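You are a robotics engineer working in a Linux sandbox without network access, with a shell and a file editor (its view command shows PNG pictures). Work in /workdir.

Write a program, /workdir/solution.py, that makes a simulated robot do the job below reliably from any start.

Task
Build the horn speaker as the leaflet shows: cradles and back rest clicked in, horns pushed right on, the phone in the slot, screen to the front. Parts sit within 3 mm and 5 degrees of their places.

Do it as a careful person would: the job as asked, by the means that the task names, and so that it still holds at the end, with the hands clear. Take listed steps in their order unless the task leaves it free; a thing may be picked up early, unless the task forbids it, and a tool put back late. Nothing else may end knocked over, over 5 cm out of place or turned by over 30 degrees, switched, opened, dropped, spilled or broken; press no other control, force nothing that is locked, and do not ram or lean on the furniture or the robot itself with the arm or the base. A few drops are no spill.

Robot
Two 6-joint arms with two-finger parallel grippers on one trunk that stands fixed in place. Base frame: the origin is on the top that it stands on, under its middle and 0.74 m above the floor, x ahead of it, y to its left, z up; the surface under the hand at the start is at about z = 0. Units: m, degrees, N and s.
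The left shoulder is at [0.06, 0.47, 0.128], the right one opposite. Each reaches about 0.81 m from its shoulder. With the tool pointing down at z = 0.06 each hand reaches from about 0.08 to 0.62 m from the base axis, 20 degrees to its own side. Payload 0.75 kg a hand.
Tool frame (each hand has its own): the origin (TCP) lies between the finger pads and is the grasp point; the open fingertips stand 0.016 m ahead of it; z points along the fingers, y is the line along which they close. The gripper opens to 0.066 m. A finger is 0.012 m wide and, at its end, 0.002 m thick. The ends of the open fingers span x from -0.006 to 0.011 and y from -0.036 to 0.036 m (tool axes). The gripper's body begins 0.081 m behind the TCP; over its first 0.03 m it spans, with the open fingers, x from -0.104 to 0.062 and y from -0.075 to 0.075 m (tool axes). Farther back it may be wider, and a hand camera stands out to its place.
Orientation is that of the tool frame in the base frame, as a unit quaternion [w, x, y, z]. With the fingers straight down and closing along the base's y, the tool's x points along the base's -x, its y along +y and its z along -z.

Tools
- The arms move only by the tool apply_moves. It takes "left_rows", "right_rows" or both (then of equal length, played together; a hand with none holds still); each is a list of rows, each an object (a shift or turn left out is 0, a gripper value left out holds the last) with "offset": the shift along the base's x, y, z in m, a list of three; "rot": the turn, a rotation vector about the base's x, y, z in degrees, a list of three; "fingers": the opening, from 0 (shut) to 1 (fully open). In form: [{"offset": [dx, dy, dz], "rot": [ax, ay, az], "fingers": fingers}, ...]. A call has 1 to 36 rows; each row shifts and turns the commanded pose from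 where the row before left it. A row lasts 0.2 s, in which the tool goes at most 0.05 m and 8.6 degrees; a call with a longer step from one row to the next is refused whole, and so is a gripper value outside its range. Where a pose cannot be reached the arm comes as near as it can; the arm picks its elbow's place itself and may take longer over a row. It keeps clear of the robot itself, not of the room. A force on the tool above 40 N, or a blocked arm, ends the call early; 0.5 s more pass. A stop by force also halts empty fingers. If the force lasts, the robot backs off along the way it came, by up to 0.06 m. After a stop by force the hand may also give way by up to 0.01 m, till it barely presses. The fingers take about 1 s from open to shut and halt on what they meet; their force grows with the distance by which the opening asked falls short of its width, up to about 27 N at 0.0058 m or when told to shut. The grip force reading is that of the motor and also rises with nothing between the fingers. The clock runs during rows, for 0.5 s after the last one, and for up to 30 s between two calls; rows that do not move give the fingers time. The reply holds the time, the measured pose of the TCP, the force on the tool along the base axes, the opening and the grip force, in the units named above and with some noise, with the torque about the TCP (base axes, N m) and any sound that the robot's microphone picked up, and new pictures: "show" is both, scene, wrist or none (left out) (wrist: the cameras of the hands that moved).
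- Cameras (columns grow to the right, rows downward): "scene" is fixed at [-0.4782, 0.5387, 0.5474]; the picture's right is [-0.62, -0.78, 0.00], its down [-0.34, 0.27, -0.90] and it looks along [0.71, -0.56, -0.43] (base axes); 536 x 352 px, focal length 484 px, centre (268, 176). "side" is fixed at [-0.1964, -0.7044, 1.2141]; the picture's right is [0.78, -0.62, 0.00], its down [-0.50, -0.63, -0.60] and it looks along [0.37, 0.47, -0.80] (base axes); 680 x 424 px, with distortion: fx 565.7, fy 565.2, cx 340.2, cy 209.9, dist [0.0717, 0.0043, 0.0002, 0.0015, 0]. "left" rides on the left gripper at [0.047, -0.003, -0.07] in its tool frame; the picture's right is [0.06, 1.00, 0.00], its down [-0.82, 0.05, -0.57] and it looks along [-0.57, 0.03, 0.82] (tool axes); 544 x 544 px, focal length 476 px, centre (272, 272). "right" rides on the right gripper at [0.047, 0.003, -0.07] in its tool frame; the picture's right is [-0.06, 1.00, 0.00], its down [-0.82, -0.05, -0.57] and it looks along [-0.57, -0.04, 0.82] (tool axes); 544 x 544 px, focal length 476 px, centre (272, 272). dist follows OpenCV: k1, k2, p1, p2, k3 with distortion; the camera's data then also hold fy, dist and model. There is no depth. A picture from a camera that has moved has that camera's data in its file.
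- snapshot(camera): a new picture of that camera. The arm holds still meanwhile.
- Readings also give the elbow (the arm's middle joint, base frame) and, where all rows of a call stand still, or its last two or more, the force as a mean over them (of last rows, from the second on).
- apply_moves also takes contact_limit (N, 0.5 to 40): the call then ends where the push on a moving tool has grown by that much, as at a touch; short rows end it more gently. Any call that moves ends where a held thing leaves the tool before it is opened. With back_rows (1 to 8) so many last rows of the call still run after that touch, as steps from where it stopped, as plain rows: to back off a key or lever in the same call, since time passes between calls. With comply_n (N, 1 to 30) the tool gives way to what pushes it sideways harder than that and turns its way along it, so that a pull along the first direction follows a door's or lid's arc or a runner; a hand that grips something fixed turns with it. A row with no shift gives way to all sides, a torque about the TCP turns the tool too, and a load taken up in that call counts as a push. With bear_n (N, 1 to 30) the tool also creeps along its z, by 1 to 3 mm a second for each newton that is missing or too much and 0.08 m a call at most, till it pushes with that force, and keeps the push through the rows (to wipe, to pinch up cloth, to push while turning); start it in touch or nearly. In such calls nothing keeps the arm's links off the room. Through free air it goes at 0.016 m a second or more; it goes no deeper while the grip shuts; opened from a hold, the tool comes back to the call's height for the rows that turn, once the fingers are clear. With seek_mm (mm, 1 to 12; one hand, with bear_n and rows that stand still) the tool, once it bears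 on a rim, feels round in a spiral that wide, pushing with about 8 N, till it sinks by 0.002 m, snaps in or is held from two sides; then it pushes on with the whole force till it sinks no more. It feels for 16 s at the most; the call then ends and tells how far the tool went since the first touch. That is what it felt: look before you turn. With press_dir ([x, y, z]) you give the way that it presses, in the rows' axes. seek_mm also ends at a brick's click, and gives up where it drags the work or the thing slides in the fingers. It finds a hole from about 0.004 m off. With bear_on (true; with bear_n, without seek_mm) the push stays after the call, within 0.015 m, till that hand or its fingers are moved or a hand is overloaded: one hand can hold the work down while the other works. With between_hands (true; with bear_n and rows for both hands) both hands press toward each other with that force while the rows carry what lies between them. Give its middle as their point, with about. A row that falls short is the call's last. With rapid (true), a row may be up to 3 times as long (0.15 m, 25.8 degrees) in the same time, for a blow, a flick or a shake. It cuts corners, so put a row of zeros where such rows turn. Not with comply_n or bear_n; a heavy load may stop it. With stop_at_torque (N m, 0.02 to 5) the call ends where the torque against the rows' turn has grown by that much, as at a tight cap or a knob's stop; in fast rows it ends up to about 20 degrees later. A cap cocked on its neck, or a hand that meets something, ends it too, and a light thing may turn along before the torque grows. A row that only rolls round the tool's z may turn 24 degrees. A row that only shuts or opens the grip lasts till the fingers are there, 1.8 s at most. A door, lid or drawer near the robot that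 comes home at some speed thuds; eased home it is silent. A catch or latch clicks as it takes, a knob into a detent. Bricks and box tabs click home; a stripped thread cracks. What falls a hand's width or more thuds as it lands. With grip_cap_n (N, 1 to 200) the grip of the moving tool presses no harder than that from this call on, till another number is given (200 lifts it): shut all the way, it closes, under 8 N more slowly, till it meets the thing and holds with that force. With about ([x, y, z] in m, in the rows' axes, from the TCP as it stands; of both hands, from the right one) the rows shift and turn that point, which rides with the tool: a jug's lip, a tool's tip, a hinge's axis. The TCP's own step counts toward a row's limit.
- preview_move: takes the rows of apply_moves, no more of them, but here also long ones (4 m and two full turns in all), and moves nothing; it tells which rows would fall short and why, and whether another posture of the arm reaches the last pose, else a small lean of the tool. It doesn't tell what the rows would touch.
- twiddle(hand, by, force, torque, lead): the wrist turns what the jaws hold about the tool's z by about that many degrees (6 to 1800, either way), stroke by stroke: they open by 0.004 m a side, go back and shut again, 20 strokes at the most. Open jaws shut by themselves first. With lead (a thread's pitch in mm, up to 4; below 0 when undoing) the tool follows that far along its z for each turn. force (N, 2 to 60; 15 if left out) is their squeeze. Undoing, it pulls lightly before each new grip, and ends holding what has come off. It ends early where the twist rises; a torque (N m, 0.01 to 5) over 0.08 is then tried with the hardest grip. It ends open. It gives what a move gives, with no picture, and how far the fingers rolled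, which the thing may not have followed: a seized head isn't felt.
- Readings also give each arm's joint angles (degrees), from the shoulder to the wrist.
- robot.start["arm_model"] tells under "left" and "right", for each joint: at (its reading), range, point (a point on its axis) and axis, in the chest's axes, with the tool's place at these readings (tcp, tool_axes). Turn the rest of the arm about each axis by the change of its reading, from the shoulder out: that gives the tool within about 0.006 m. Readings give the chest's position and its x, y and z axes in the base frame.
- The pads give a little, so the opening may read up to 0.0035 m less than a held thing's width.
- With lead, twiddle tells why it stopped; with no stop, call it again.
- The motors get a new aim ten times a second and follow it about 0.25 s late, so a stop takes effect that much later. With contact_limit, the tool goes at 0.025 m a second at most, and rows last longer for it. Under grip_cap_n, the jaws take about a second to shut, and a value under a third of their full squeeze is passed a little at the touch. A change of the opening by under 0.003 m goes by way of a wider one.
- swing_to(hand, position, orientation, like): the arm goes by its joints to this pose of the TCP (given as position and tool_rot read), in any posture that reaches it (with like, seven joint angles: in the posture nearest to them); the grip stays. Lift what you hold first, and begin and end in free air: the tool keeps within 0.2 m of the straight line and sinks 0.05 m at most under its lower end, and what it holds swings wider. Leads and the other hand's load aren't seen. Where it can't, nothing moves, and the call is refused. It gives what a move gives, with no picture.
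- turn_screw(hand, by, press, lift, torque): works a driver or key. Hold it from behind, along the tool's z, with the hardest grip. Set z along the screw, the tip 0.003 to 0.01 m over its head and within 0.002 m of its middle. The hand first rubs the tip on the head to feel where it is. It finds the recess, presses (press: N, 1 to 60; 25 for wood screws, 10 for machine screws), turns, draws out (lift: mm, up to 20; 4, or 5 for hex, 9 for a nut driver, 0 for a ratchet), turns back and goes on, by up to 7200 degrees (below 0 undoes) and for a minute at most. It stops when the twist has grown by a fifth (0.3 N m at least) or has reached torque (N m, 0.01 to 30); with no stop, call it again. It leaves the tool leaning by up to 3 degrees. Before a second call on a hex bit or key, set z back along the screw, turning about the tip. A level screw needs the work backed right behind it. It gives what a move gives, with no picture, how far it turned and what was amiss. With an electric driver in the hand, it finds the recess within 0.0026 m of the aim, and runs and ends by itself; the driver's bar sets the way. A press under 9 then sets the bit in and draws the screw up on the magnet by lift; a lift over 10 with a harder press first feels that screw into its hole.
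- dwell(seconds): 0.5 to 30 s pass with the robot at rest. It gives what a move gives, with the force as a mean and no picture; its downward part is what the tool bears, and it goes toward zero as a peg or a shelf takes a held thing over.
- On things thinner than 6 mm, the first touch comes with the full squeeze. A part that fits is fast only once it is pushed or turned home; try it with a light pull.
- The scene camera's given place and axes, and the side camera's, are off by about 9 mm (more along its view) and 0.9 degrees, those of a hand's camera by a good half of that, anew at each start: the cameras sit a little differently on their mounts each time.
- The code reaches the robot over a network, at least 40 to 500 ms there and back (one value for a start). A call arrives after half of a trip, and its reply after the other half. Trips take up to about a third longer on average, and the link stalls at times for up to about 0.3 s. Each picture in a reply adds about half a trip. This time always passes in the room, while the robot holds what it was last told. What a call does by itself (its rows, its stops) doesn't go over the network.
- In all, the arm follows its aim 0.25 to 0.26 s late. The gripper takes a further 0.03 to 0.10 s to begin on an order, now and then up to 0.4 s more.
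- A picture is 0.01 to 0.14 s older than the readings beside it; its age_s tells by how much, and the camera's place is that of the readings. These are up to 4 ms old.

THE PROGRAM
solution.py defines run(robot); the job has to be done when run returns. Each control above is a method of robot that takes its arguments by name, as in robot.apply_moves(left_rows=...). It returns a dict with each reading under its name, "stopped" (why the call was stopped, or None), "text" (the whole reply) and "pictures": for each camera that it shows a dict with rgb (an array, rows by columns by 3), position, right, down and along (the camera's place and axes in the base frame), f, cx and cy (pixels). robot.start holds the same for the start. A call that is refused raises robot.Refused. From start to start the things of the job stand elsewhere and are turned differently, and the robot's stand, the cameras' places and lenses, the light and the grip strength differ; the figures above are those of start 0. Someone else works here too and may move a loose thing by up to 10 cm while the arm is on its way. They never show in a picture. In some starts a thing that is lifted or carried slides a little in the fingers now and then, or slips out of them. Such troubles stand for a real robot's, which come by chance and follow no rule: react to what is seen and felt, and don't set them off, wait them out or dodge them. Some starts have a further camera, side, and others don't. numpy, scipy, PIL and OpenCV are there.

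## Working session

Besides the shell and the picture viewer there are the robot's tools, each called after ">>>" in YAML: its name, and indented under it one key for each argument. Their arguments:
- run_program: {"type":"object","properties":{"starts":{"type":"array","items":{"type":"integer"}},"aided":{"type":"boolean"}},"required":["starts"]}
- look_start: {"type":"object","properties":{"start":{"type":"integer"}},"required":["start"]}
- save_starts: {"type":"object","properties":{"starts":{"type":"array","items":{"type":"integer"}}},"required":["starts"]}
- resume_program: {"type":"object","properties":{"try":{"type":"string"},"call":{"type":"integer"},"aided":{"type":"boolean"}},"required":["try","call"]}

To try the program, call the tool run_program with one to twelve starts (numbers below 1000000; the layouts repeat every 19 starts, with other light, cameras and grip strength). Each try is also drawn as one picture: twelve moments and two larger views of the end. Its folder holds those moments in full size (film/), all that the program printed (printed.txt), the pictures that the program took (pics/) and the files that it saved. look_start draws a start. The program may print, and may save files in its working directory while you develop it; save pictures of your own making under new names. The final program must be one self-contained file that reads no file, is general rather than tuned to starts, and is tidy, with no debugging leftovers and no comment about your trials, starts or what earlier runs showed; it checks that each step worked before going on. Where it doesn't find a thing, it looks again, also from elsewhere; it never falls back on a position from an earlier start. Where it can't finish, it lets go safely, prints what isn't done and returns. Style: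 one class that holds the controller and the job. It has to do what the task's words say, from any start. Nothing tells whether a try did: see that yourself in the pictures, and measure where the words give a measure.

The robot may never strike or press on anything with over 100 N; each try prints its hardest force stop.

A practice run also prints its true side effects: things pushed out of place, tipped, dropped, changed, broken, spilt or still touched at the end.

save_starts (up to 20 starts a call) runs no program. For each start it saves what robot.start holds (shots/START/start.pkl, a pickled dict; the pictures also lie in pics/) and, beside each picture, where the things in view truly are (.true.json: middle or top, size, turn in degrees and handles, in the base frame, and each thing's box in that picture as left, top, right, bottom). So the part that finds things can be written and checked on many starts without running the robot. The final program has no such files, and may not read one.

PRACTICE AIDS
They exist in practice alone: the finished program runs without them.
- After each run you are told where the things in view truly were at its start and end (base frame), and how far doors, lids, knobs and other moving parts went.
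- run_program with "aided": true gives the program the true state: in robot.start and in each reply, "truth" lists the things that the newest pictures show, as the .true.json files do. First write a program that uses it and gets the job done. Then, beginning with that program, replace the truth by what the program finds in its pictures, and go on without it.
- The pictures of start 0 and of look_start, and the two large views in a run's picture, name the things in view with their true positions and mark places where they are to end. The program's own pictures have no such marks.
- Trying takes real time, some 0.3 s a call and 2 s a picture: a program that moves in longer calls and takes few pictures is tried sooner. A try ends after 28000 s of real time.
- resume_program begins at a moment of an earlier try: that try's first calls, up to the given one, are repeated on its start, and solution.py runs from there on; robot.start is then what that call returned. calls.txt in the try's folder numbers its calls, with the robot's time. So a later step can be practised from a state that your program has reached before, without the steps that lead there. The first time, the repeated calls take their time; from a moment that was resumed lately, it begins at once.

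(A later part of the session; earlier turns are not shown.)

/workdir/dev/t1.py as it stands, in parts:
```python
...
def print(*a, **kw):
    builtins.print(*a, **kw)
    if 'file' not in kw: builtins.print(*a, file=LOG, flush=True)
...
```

>>> run_program:
  starts: [70,71,72,73,74,75,76,77,78,79,80,81]

```text
start 70: the program ran to its end; ended at 1042 s after 333 calls; force stops 0; side effects: none; picture: runs/045_start70/film.png
truly, at the start (base frame, m): grey sound duct middle [0.283, 0.315, 0.035], turned -72.0 degrees; orange horn middle [0.171, 0.33, 0.053], turned -90.0 degrees; orange horn middle [0.171, -0.22, 0.053], turned -90.0 degrees; teal phone middle [0.303, -0.01, 0.071], turned -90.0 degrees; notched cradle middle [0.283, -0.135, 0.04], turned -90.0 degrees; notched cradle middle [0.283, -0.19, 0.04], turned -90.0 degrees; padded back rest middle [0.276, 0.017, 0.019], turned -4.0 degrees; speaker parts board middle [0.215, 0.055, 0.022], turned -90.0 degrees; slotted speaker base middle [0.18, 0.055, 0.015], turned -90.0 degrees; speaker leaflet middle [0.459, -0.04, 0.133], turned -86.0 degrees
truly, at the end (base frame, m): grey sound duct middle [0.18, 0.055, 0.069], turned -91.0 degrees; orange horn middle [0.181, 0.147, 0.068], turned 180.0 degrees; orange horn middle [0.179, -0.037, 0.068], turned 0.0 degrees; teal phone middle [0.179, 0.055, 0.112], turned -91.0 degrees; notched cradle middle [0.18, 0.098, 0.043], turned -90.0 degrees; notched cradle middle [0.18, 0.012, 0.043], turned -90.0 degrees; padded back rest middle [0.202, 0.055, 0.076], turned -90.0 degrees; slotted speaker base middle [0.18, 0.055, 0.015], turned -90.0 degrees; speaker parts board middle [0.215, 0.055, 0.022], turned -90.0 degrees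; speaker leaflet middle [0.459, -0.04, 0.133], turned -86.0 degrees
The horn speaker is built.

start 71: the program ran to its end; ended at 1058 s after 375 calls; force stops 0; side effects: none; picture: runs/045_start71/film.png
truly, at the start (base frame, m): grey sound duct middle [0.351, 0.354, 0.031], turned 140.0 degrees; orange horn middle [0.171, 0.33, 0.053], turned -90.0 degrees; orange horn middle [0.171, -0.22, 0.053], turned -90.0 degrees; teal phone middle [0.303, -0.01, 0.071], turned -90.0 degrees; notched cradle middle [0.283, -0.135, 0.04], turned -90.0 degrees; notched cradle middle [0.283, -0.19, 0.04], turned -90.0 degrees; padded back rest middle [0.293, 0.125, 0.073], turned -90.0 degrees; speaker leaflet middle [0.475, -0.016, 0.133], turned -87.0 degrees; speaker parts board middle [0.215, 0.055, 0.022], turned -90.0 degrees; slotted speaker base middle [0.18, 0.055, 0.015], turned -90.0 degrees
truly, at the end (base frame, m): grey sound duct middle [0.18, 0.055, 0.069], turned 90.0 degrees; orange horn middle [0.179, 0.146, 0.068], turned 180.0 degrees; orange horn middle [0.181, -0.035, 0.068], turned 0.0 degrees; teal phone middle [0.179, 0.056, 0.112], turned -90.0 degrees; notched cradle middle [0.18, 0.098, 0.043], turned 90.0 degrees; notched cradle middle [0.18, 0.012, 0.043], turned -90.0 degrees; padded back rest middle [0.202, 0.055, 0.076], turned -90.0 degrees; slotted speaker base middle [0.18, 0.055, 0.015], turned -90.0 degrees; speaker parts board middle [0.215, 0.056, 0.022], turned -90.0 degrees
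The horn speaker is built.

start 72: the program ran to its end; ended at 1289 s after 444 calls; force stops 0; side effects: none; picture: runs/045_start72/film.png
truly, at the start (base frame, m): grey sound duct middle [0.235, 0.166, 0.035], turned 14.0 degrees; orange horn middle [0.17, 0.28, 0.053], turned -90.0 degrees; orange horn middle [0.171, -0.27, 0.053], turned -90.0 degrees; teal phone middle [0.303, -0.06, 0.071], turned -90.0 degrees; notched cradle middle [0.283, -0.185, 0.04], turned -90.0 degrees; notched cradle middle [0.283, -0.24, 0.04], turned -90.0 degrees; padded back rest middle [0.304, 0.069, 0.033], turned -172.0 degrees; speaker leaflet middle [0.476, -0.017, 0.133], turned -93.0 degrees; speaker parts board middle [0.215, 0.005, 0.022], turned -90.0 degrees; slotted speaker base middle [0.18, 0.005, 0.015], turned -90.0 degrees
truly, at the end (base frame, m): grey sound duct middle [0.18, 0.005, 0.069], turned -90.0 degrees; orange horn middle [0.18, 0.096, 0.068], turned -180.0 degrees; orange horn middle [0.179, -0.086, 0.068], turned 0.0 degrees; teal phone middle [0.18, 0.005, 0.112], turned -90.0 degrees; notched cradle middle [0.18, 0.048, 0.043], turned -90.0 degrees; notched cradle middle [0.18, -0.038, 0.043], turned -90.0 degrees; padded back rest middle [0.202, 0.005, 0.076], turned -89.0 degrees; slotted speaker base middle [0.18, 0.005, 0.015], turned -90.0 degrees; speaker parts board middle [0.215, 0.005, 0.022], turned -90.0 degrees
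Trying again: the duct isn't where it was.
The horn speaker is built.

start 73: the program ran to its end; ended at 1066 s after 366 calls; force stops 0; side effects: none; picture: runs/045_start73/film.png
truly, at the start (base frame, m): grey sound duct middle [0.321, 0.359, 0.035], turned -43.0 degrees; orange horn middle [0.171, 0.33, 0.053], turned -90.0 degrees; orange horn middle [0.171, -0.22, 0.053], turned -90.0 degrees; teal phone middle [0.303, -0.01, 0.071], turned -90.0 degrees; notched cradle middle [0.283, -0.135, 0.04], turned -90.0 degrees; notched cradle middle [0.283, -0.19, 0.04], turned -90.0 degrees; padded back rest middle [0.312, 0.117, 0.034], turned 93.0 degrees; speaker leaflet middle [0.481, 0.042, 0.133], turned -96.0 degrees; speaker parts board middle [0.215, 0.055, 0.022], turned -90.0 degrees; slotted speaker base middle [0.18, 0.055, 0.015], turned -90.0 degrees
truly, at the end (base frame, m): grey sound duct middle [0.18, 0.053, 0.069], turned -90.0 degrees; orange horn middle [0.179, 0.145, 0.068], turned 180.0 degrees; orange horn middle [0.181, -0.037, 0.068], turned 0.0 degrees; teal phone middle [0.18, 0.053, 0.112], turned -90.0 degrees; notched cradle middle [0.18, 0.097, 0.043], turned -90.0 degrees; notched cradle middle [0.18, 0.011, 0.043], turned -90.0 degrees; padded back rest middle [0.202, 0.054, 0.076], turned -90.0 degrees; slotted speaker base middle [0.18, 0.054, 0.015], turned -90.0 degrees; speaker parts board middle [0.215, 0.055, 0.022], turned -90.0 degrees; speaker leaflet middle [0.481, 0.042, 0.133], turned -96.0 degrees
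The horn speaker is built.

start 74: the program ran to its end; ended at 1243 s after 459 calls; force stops 0; side effects: none; picture: runs/045_start74/film.png
truly, at the start (base frame, m): grey sound duct middle [0.341, 0.266, 0.033], turned -88.0 degrees; orange horn middle [0.171, 0.23, 0.053], turned -90.0 degrees; orange horn middle [0.171, -0.32, 0.053], turned -90.0 degrees; teal phone middle [0.303, -0.11, 0.071], turned -90.0 degrees; notched cradle middle [0.283, -0.235, 0.04], turned -90.0 degrees; notched cradle middle [0.283, -0.29, 0.04], turned -90.0 degrees; padded back rest middle [0.293, 0.025, 0.073], turned -90.0 degrees; speaker parts board middle [0.215, -0.045, 0.022], turned -90.0 degrees; slotted speaker base middle [0.18, -0.045, 0.015], turned -90.0 degrees; speaker leaflet middle [0.464, -0.112, 0.133], turned -89.0 degrees
truly, at the end (base frame, m): grey sound duct middle [0.179, -0.046, 0.069], turned -90.0 degrees; orange horn middle [0.18, 0.044, 0.068], turned -90.0 degrees; orange horn middle [0.179, -0.137, 0.068], turned 0.0 degrees; teal phone middle [0.179, -0.047, 0.112], turned -90.0 degrees; notched cradle middle [0.18, -0.004, 0.043], turned -90.0 degrees; notched cradle middle [0.18, -0.09, 0.043], turned -90.0 degrees; padded back rest middle [0.202, -0.047, 0.076], turned -90.0 degrees; speaker leaflet middle [0.464, -0.112, 0.133], turned -89.0 degrees; slotted speaker base middle [0.18, -0.047, 0.015], turned -90.0 degrees; speaker parts board middle [0.215, -0.046, 0.022], turned -90.0 degrees
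Trying again: the left horn slipped out of the fingers.
Trying again: the right horn has slid too far in the fingers.
Trying again: the right horn slipped out of the fingers.
The horn speaker is built.

start 75: the program ran to its end; ended at 1101 s after 389 calls; force stops 0; side effects: none; picture: runs/045_start75/film.png
truly, at the start (base frame, m): grey sound duct middle [0.242, 0.208, 0.035], turned -16.0 degrees; orange horn middle [0.171, 0.33, 0.053], turned -90.0 degrees; orange horn middle [0.171, -0.22, 0.053], turned -90.0 degrees; teal phone middle [0.303, -0.01, 0.071], turned -90.0 degrees; notched cradle middle [0.283, -0.135, 0.04], turned -90.0 degrees; notched cradle middle [0.283, -0.19, 0.04], turned -90.0 degrees; padded back rest middle [0.284, 0.077, 0.02], turned 57.0 degrees; speaker leaflet middle [0.462, -0.004, 0.133], turned -93.0 degrees; speaker parts board middle [0.215, 0.055, 0.022], turned -90.0 degrees; slotted speaker base middle [0.18, 0.055, 0.015], turned -90.0 degrees
truly, at the end (base frame, m): grey sound duct middle [0.181, 0.054, 0.069], turned -90.0 degrees; orange horn middle [0.181, 0.146, 0.068], turned -180.0 degrees; orange horn middle [0.18, -0.037, 0.068], turned 0.0 degrees; teal phone middle [0.18, 0.054, 0.112], turned -90.0 degrees; notched cradle middle [0.18, 0.098, 0.043], turned -90.0 degrees; notched cradle middle [0.18, 0.012, 0.043], turned -90.0 degrees; padded back rest middle [0.202, 0.055, 0.076], turned -90.0 degrees; slotted speaker base middle [0.18, 0.055, 0.015], turned -90.0 degrees; speaker parts board middle [0.215, 0.055, 0.022], turned -90.0 degrees
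Trying again: the right horn slipped out of the fingers.
The horn speaker is built.

start 76: the program ran to its end; ended at 1191 s after 397 calls; force stops 0; side effects: none; picture: runs/045_start76/film.png
truly, at the start (base frame, m): grey sound duct middle [0.413, 0.357, 0.026], turned 117.0 degrees; orange horn middle [0.171, 0.33, 0.053], turned -90.0 degrees; orange horn middle [0.171, -0.22, 0.053], turned -90.0 degrees; teal phone middle [0.303, -0.01, 0.071], turned -90.0 degrees; notched cradle middle [0.283, -0.135, 0.04], turned -90.0 degrees; notched cradle middle [0.283, -0.19, 0.04], turned -90.0 degrees; padded back rest middle [0.293, 0.125, 0.073], turned -90.0 degrees; speaker parts board middle [0.215, 0.055, 0.022], turned -90.0 degrees; slotted speaker base middle [0.18, 0.055, 0.015], turned -90.0 degrees; speaker leaflet middle [0.475, -0.033, 0.133], turned -85.0 degrees
truly, at the end (base frame, m): grey sound duct middle [0.179, 0.055, 0.069], turned 90.0 degrees; orange horn middle [0.18, 0.147, 0.068], turned -180.0 degrees; orange horn middle [0.179, -0.036, 0.068], turned 0.0 degrees; teal phone middle [0.178, 0.056, 0.112], turned -90.0 degrees; notched cradle middle [0.18, 0.098, 0.043], turned 90.0 degrees; notched cradle middle [0.18, 0.012, 0.043], turned -90.0 degrees; padded back rest middle [0.202, 0.055, 0.076], turned -90.0 degrees; slotted speaker base middle [0.18, 0.055, 0.015], turned -90.0 degrees; speaker parts board middle [0.215, 0.055, 0.022], turned -90.0 degrees; speaker leaflet middle [0.475, -0.033, 0.133], turned -85.0 degrees
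Trying again: the left horn has slid too far in the fingers.
The horn speaker is built.

start 77: the program ran to its end; ended at 1061 s after 402 calls; force stops 0; side effects: none; picture: runs/045_start77/film.png
truly, at the start (base frame, m): grey sound duct middle [0.176, 0.205, 0.035], turned 9.0 degrees; orange horn middle [0.171, 0.33, 0.053], turned -90.0 degrees; orange horn middle [0.171, -0.22, 0.053], turned -90.0 degrees; teal phone middle [0.303, -0.01, 0.071], turned -90.0 degrees; notched cradle middle [0.283, -0.135, 0.04], turned -90.0 degrees; notched cradle middle [0.283, -0.19, 0.04], turned -90.0 degrees; padded back rest middle [0.282, 0.089, 0.025], turned -128.0 degrees; speaker leaflet middle [0.447, -0.013, 0.133], turned -89.0 degrees; speaker parts board middle [0.215, 0.055, 0.022], turned -90.0 degrees; slotted speaker base middle [0.18, 0.055, 0.015], turned -90.0 degrees
truly, at the end (base frame, m): grey sound duct middle [0.18, 0.056, 0.069], turned -90.0 degrees; orange horn middle [0.179, 0.147, 0.068], turned -180.0 degrees; orange horn middle [0.18, -0.036, 0.068], turned 0.0 degrees; teal phone middle [0.18, 0.057, 0.112], turned -90.0 degrees; notched cradle middle [0.18, 0.098, 0.043], turned -90.0 degrees; notched cradle middle [0.18, 0.012, 0.043], turned -90.0 degrees; padded back rest middle [0.202, 0.055, 0.076], turned -90.0 degrees; slotted speaker base middle [0.18, 0.055, 0.015], turned -90.0 degrees; speaker parts board middle [0.215, 0.055, 0.022], turned -90.0 degrees; speaker leaflet middle [0.447, -0.013, 0.133], turned -89.0 degrees
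The horn speaker is built.

start 78: the program ran to its end; ended at 1155 s after 451 calls; force stops 0; side effects: none; picture: runs/045_start78/film.png
truly, at the start (base frame, m): grey sound duct middle [0.375, 0.335, 0.028], turned -178.0 degrees; orange horn middle [0.17, 0.33, 0.053], turned -90.0 degrees; orange horn middle [0.171, -0.22, 0.053], turned -90.0 degrees; teal phone middle [0.303, -0.01, 0.071], turned -90.0 degrees; notched cradle middle [0.283, -0.135, 0.04], turned -90.0 degrees; notched cradle middle [0.283, -0.19, 0.04], turned -90.0 degrees; padded back rest middle [0.289, 0.071, 0.02], turned 92.0 degrees; speaker leaflet middle [0.462, 0.024, 0.133], turned -93.0 degrees; speaker parts board middle [0.215, 0.055, 0.022], turned -90.0 degrees; slotted speaker base middle [0.18, 0.055, 0.015], turned -90.0 degrees
truly, at the end (base frame, m): grey sound duct middle [0.18, 0.054, 0.069], turned 90.0 degrees; orange horn middle [0.179, 0.145, 0.068], turned 180.0 degrees; orange horn middle [0.18, -0.038, 0.068], turned 0.0 degrees; teal phone middle [0.179, 0.055, 0.112], turned -90.0 degrees; notched cradle middle [0.18, 0.097, 0.043], turned -90.0 degrees; notched cradle middle [0.18, 0.011, 0.043], turned -90.0 degrees; padded back rest middle [0.202, 0.054, 0.076], turned -90.0 degrees; slotted speaker base middle [0.18, 0.054, 0.015], turned -90.0 degrees; speaker parts board middle [0.215, 0.054, 0.022], turned -90.0 degrees; speaker leaflet middle [0.462, 0.024, 0.133], turned -93.0 degrees
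Trying again: the right arm finds no free way.
Trying again: the right arm finds no free way.
The horn speaker is built.

start 79: the program ran to its end; ended at 972 s after 378 calls; force stops 0; side effects: none; picture: runs/045_start79/film.png
truly, at the start (base frame, m): grey sound duct middle [0.289, 0.252, 0.035], turned -106.0 degrees; orange horn middle [0.171, 0.33, 0.053], turned -90.0 degrees; orange horn middle [0.171, -0.22, 0.053], turned -90.0 degrees; teal phone middle [0.303, -0.01, 0.071], turned -90.0 degrees; notched cradle middle [0.283, -0.135, 0.04], turned -90.0 degrees; notched cradle middle [0.283, -0.19, 0.04], turned -90.0 degrees; padded back rest middle [0.293, 0.125, 0.073], turned -90.0 degrees; speaker leaflet middle [0.487, 0.025, 0.133], turned -78.0 degrees; speaker parts board middle [0.215, 0.055, 0.022], turned -90.0 degrees; slotted speaker base middle [0.18, 0.055, 0.015], turned -90.0 degrees
truly, at the end (base frame, m): grey sound duct middle [0.179, 0.054, 0.069], turned -90.0 degrees; orange horn middle [0.179, 0.145, 0.068], turned -180.0 degrees; orange horn middle [0.179, -0.036, 0.068], turned 0.0 degrees; teal phone middle [0.18, 0.053, 0.112], turned -90.0 degrees; notched cradle middle [0.18, 0.098, 0.043], turned 90.0 degrees; notched cradle middle [0.18, 0.012, 0.043], turned -90.0 degrees; padded back rest middle [0.202, 0.055, 0.076], turned -90.0 degrees; slotted speaker base middle [0.18, 0.055, 0.015], turned -90.0 degrees; speaker parts board middle [0.215, 0.055, 0.022], turned -90.0 degrees
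The horn speaker is built.

start 80: the program ran to its end; ended at 946 s after 364 calls; force stops 0; side effects: none; picture: runs/045_start80/film.png
truly, at the start (base frame, m): grey sound duct middle [0.152, 0.124, 0.035], turned 176.0 degrees; orange horn middle [0.17, 0.23, 0.053], turned -90.0 degrees; orange horn middle [0.171, -0.32, 0.053], turned -90.0 degrees; teal phone middle [0.303, -0.11, 0.071], turned -90.0 degrees; notched cradle middle [0.283, -0.235, 0.04], turned -90.0 degrees; notched cradle middle [0.283, -0.29, 0.04], turned -90.0 degrees; padded back rest middle [0.293, 0.025, 0.073], turned -90.0 degrees; speaker leaflet middle [0.478, -0.035, 0.133], turned -88.0 degrees; speaker parts board middle [0.215, -0.045, 0.022], turned -90.0 degrees; slotted speaker base middle [0.18, -0.045, 0.015], turned -90.0 degrees
truly, at the end (base frame, m): grey sound duct middle [0.18, -0.047, 0.069], turned 90.0 degrees; orange horn middle [0.179, 0.045, 0.068], turned -180.0 degrees; orange horn middle [0.18, -0.138, 0.068], turned 0.0 degrees; teal phone middle [0.18, -0.046, 0.112], turned -89.0 degrees; notched cradle middle [0.179, -0.003, 0.043], turned -90.0 degrees; notched cradle middle [0.18, -0.089, 0.043], turned -90.0 degrees; padded back rest middle [0.202, -0.046, 0.076], turned -90.0 degrees; slotted speaker base middle [0.18, -0.046, 0.015], turned -90.0 degrees; speaker parts board middle [0.215, -0.046, 0.022], turned -90.0 degrees; speaker leaflet middle [0.478, -0.035, 0.133], turned -88.0 degrees
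The horn speaker is built.

start 81: the program ran to its end; ended at 959 s after 328 calls; force stops 0; side effects: none; picture: runs/045_start81/film.png
truly, at the start (base frame, m): grey sound duct middle [0.293, 0.2, 0.035], turned -90.0 degrees; orange horn middle [0.171, 0.23, 0.053], turned -90.0 degrees; orange horn middle [0.171, -0.32, 0.053], turned -90.0 degrees; teal phone middle [0.303, -0.11, 0.071], turned -90.0 degrees; notched cradle middle [0.283, -0.235, 0.04], turned -90.0 degrees; notched cradle middle [0.283, -0.29, 0.04], turned -90.0 degrees; padded back rest middle [0.293, 0.025, 0.073], turned -90.0 degrees; speaker leaflet middle [0.487, -0.029, 0.133], turned -90.0 degrees; speaker parts board middle [0.215, -0.045, 0.022], turned -90.0 degrees; slotted speaker base middle [0.18, -0.045, 0.015], turned -90.0 degrees
truly, at the end (base frame, m): grey sound duct middle [0.179, -0.046, 0.069], turned -90.0 degrees; orange horn middle [0.179, 0.046, 0.068], turned 180.0 degrees; orange horn middle [0.179, -0.137, 0.068], turned 0.0 degrees; teal phone middle [0.18, -0.045, 0.112], turned -90.0 degrees; notched cradle middle [0.18, -0.002, 0.043], turned -90.0 degrees; notched cradle middle [0.18, -0.088, 0.043], turned -90.0 degrees; padded back rest middle [0.202, -0.045, 0.076], turned -90.0 degrees; slotted speaker base middle [0.18, -0.045, 0.015], turned -90.0 degrees; speaker parts board middle [0.215, -0.045, 0.022], turned -90.0 degrees; speaker leaflet middle [0.487, -0.029, 0.133], turned -90.0 degrees
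The horn speaker is built.
```

```bash
cd /workdir; cmp solution.py tmp/final_a.py && echo same; ls runs/045_start74 runs/045_start74/film | tr '\n' ' '; echo; head -5 runs/045_start74/calls.txt | cut -c1-200; grep -c "snap\|pop\|thud" runs/045_start74/calls.txt; ls runs/045_start74/pics | tail -8
```

```text
same
runs/045_start74: calls.txt film film.png pics printed.txt solution.py  runs/045_start74/film: 00_0s.png 01_42s.png 02_68s.png 03_145s.png 04_217s.png 05_277s.png 06_395s.png 07_514s.png 08_730s.png 09_1001s.png 10_1112s.png 11_1243s.png 
1 6.5 s apply_moves
2 9.8 s apply_moves
3 14.0 s apply_moves
4 14.9 s apply_moves
5 16.9 s apply_moves
0
502_left.json
502_left.png
504_left.json
504_left.png
507_right.json
507_right.png
509_right.json
509_right.png
```

View /workdir/runs/045_start74/film.png

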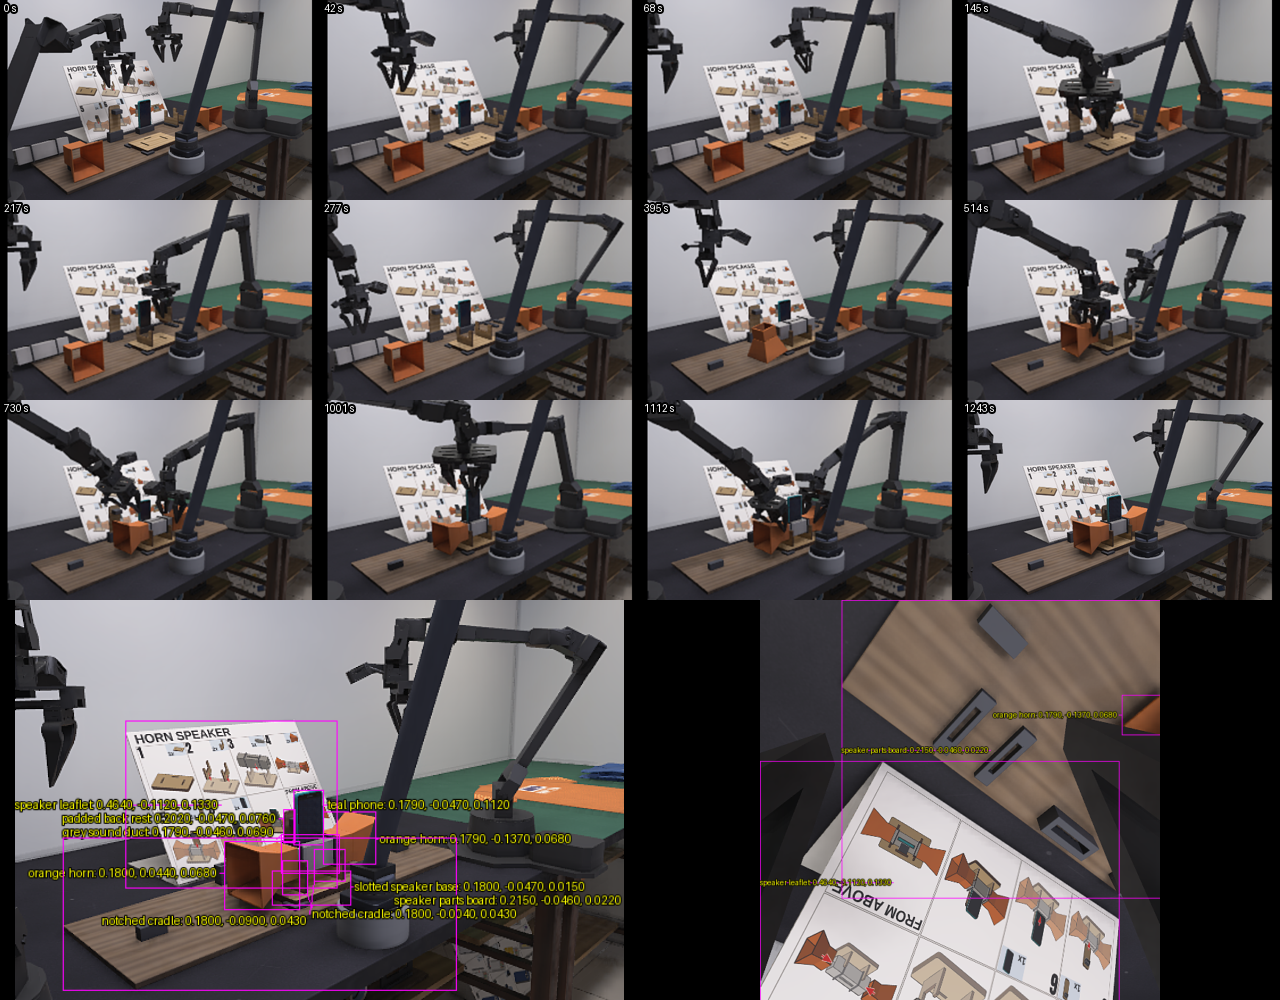

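```bash
cd /workdir && python3 - <<'EOF'
import glob,cv2,numpy as np
T=[]
for s in range(70,82):
    f=sorted(glob.glob(f'runs/045_start{s}/pics/*_left.png'),key=lambda p:int(p.split('/')[-1].split('_')[0]))[-1]
    im=cv2.imread(f)[::-1,::-1]; im=cv2.resize(im,(340,340),interpolation=cv2.INTER_AREA)
    cv2.putText(im,str(s),(6,24),0,0.8,(0,255,255),2); T.append(im)
cv2.imwrite('tmp/v.png',np.vstack([np.hstack(T[i:i+4]) for i in (0,4,8)]))
# end truth of run 045 (mm): base, duct, left horn, right horn, phone, cradles, rest
E={70:[(180,55),(180,55,69),(181,147,68),(179,-37,68),(179,55,112),(180,98,43),(180,12,43),(202,55,76)],
71:[(180,55),(180,55,69),(179,146,68),(181,-35,68),(179,56,112),(180,98,43),(180,12,43),(202,55,76)],
72:[(180,5),(180,5,69),(180,96,68),(179,-86,68),(180,5,112),(180,48,43),(180,-38,43),(202,5,76)],
73:[(180,54),(180,53,69),(179,145,68),(181,-37,68),(180,53,112),(180,97,43),(180,11,43),(202,54,76)],
74:[(180,-47),(179,-46,69),(180,44,68),(179,-137,68),(179,-47,112),(180,-4,43),(180,-90,43),(202,-47,76)],
75:[(180,55),(181,54,69),(181,146,68),(180,-37,68),(180,54,112),(180,98,43),(180,12,43),(202,55,76)],
76:[(180,55),(179,55,69),(180,147,68),(179,-36,68),(178,56,112),(180,98,43),(180,12,43),(202,55,76)],
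77:[(180,55),(180,56,69),(179,147,68),(180,-36,68),(180,57,112),(180,98,43),(180,12,43),(202,55,76)],
78:[(180,54),(180,54,69),(179,145,68),(180,-38,68),(179,55,112),(180,97,43),(180,11,43),(202,54,76)],
79:[(180,55),(179,54,69),(179,145,68),(179,-36,68),(180,53,112),(180,98,43),(180,12,43),(202,55,76)],
80:[(180,-46),(180,-47,69),(179,45,68),(180,-138,68),(180,-46,112),(179,-3,43),(180,-89,43),(202,-46,76)],
81:[(180,-45),(179,-46,69),(179,46,68),(179,-137,68),(180,-45,112),(180,-2,43),(180,-88,43),(202,-45,76)]}
P=np.array([(0,0,69),(0,90.75,69),(0,-90.75,69),(0,0,112),(0,43,43),(0,-43,43),(22,0,76)])
for s,e in E.items(): print(s,np.linalg.norm(np.array(e[1:])-(*e[0],0)-P,axis=1).round(1))
EOF
```

```text
70 [0.  1.9 1.9 1.  0.  0.  0. ]
71 [0.  1.4 1.6 1.4 0.  0.  0. ]
72 [0.  1.  1.4 0.  0.  0.  0. ]
73 [1.  1.4 1.4 1.  0.  0.  0. ]
74 [1.4 1.  1.6 1.  0.  0.  0. ]
75 [1.4 1.4 1.6 1.  0.  0.  0. ]
76 [1.  1.6 1.4 2.2 0.  0.  0. ]
77 [1.  1.9 1.  2.  0.  0.  0. ]
78 [0.  1.4 1.6 1.4 0.  0.  0. ]
79 [1.4 1.6 1.4 2.  0.  0.  0. ]
80 [1.  1.4 1.6 0.  1.  0.  0. ]
81 [1.4 1.4 1.9 0.  0.  0.  0. ]
```

View /workdir/tmp/v.png

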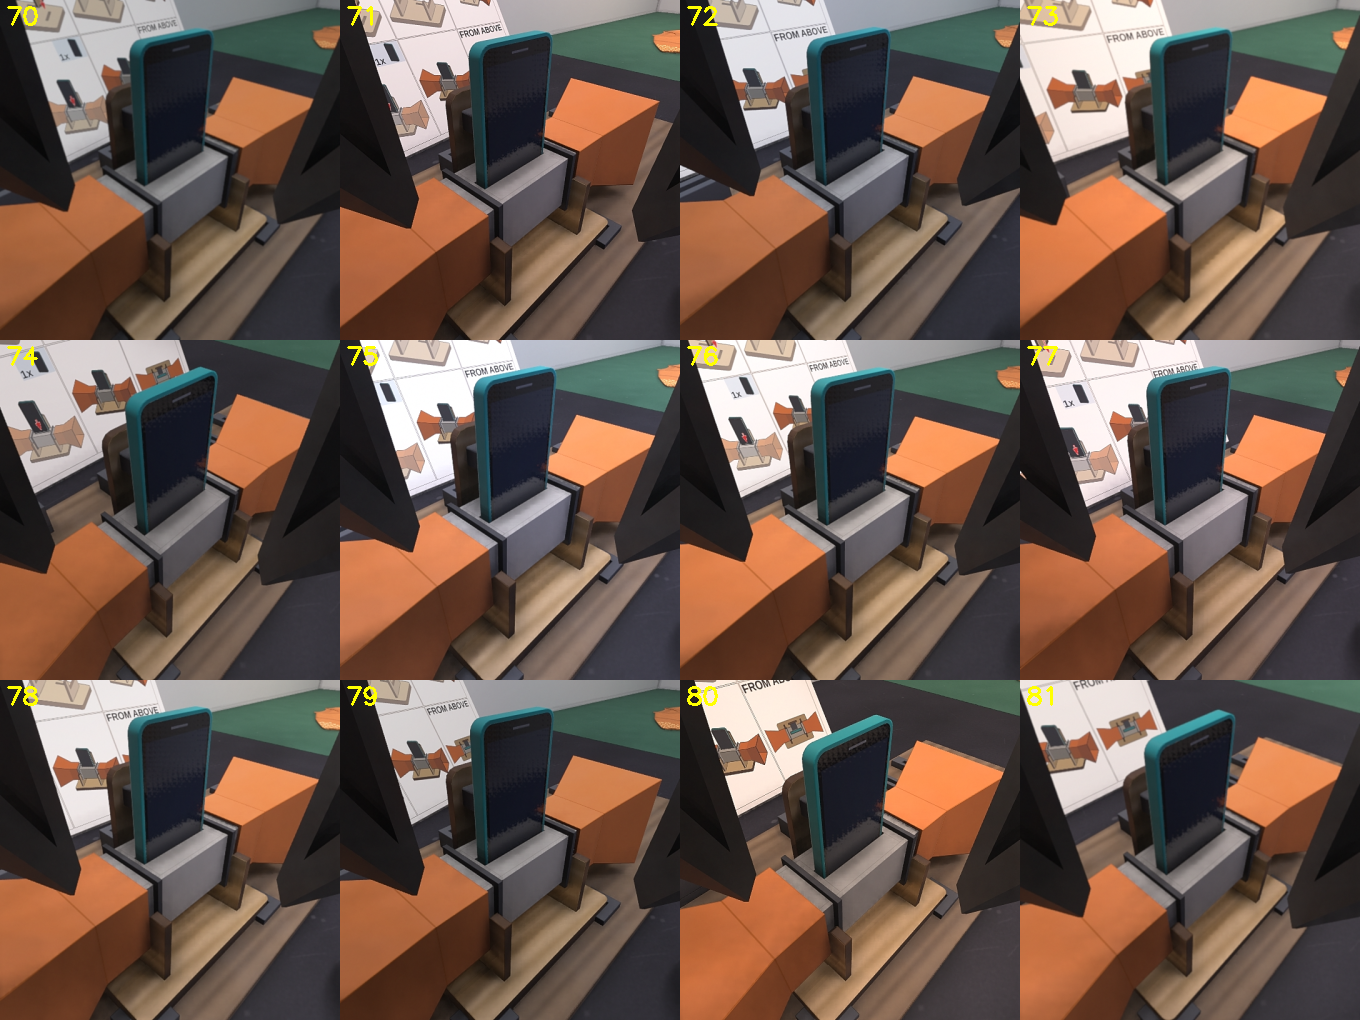

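```bash
cd /workdir && cmp solution.py tmp/final_a.py && echo same && wc -l solution.py && python3 -c "import ast;ast.parse(open('solution.py').read());print('ok')" && grep -nE "open\(|pickle|\.load|imread|truth|imwrite" solution.py | head
```

```text
same
2110 solution.py
ok
```

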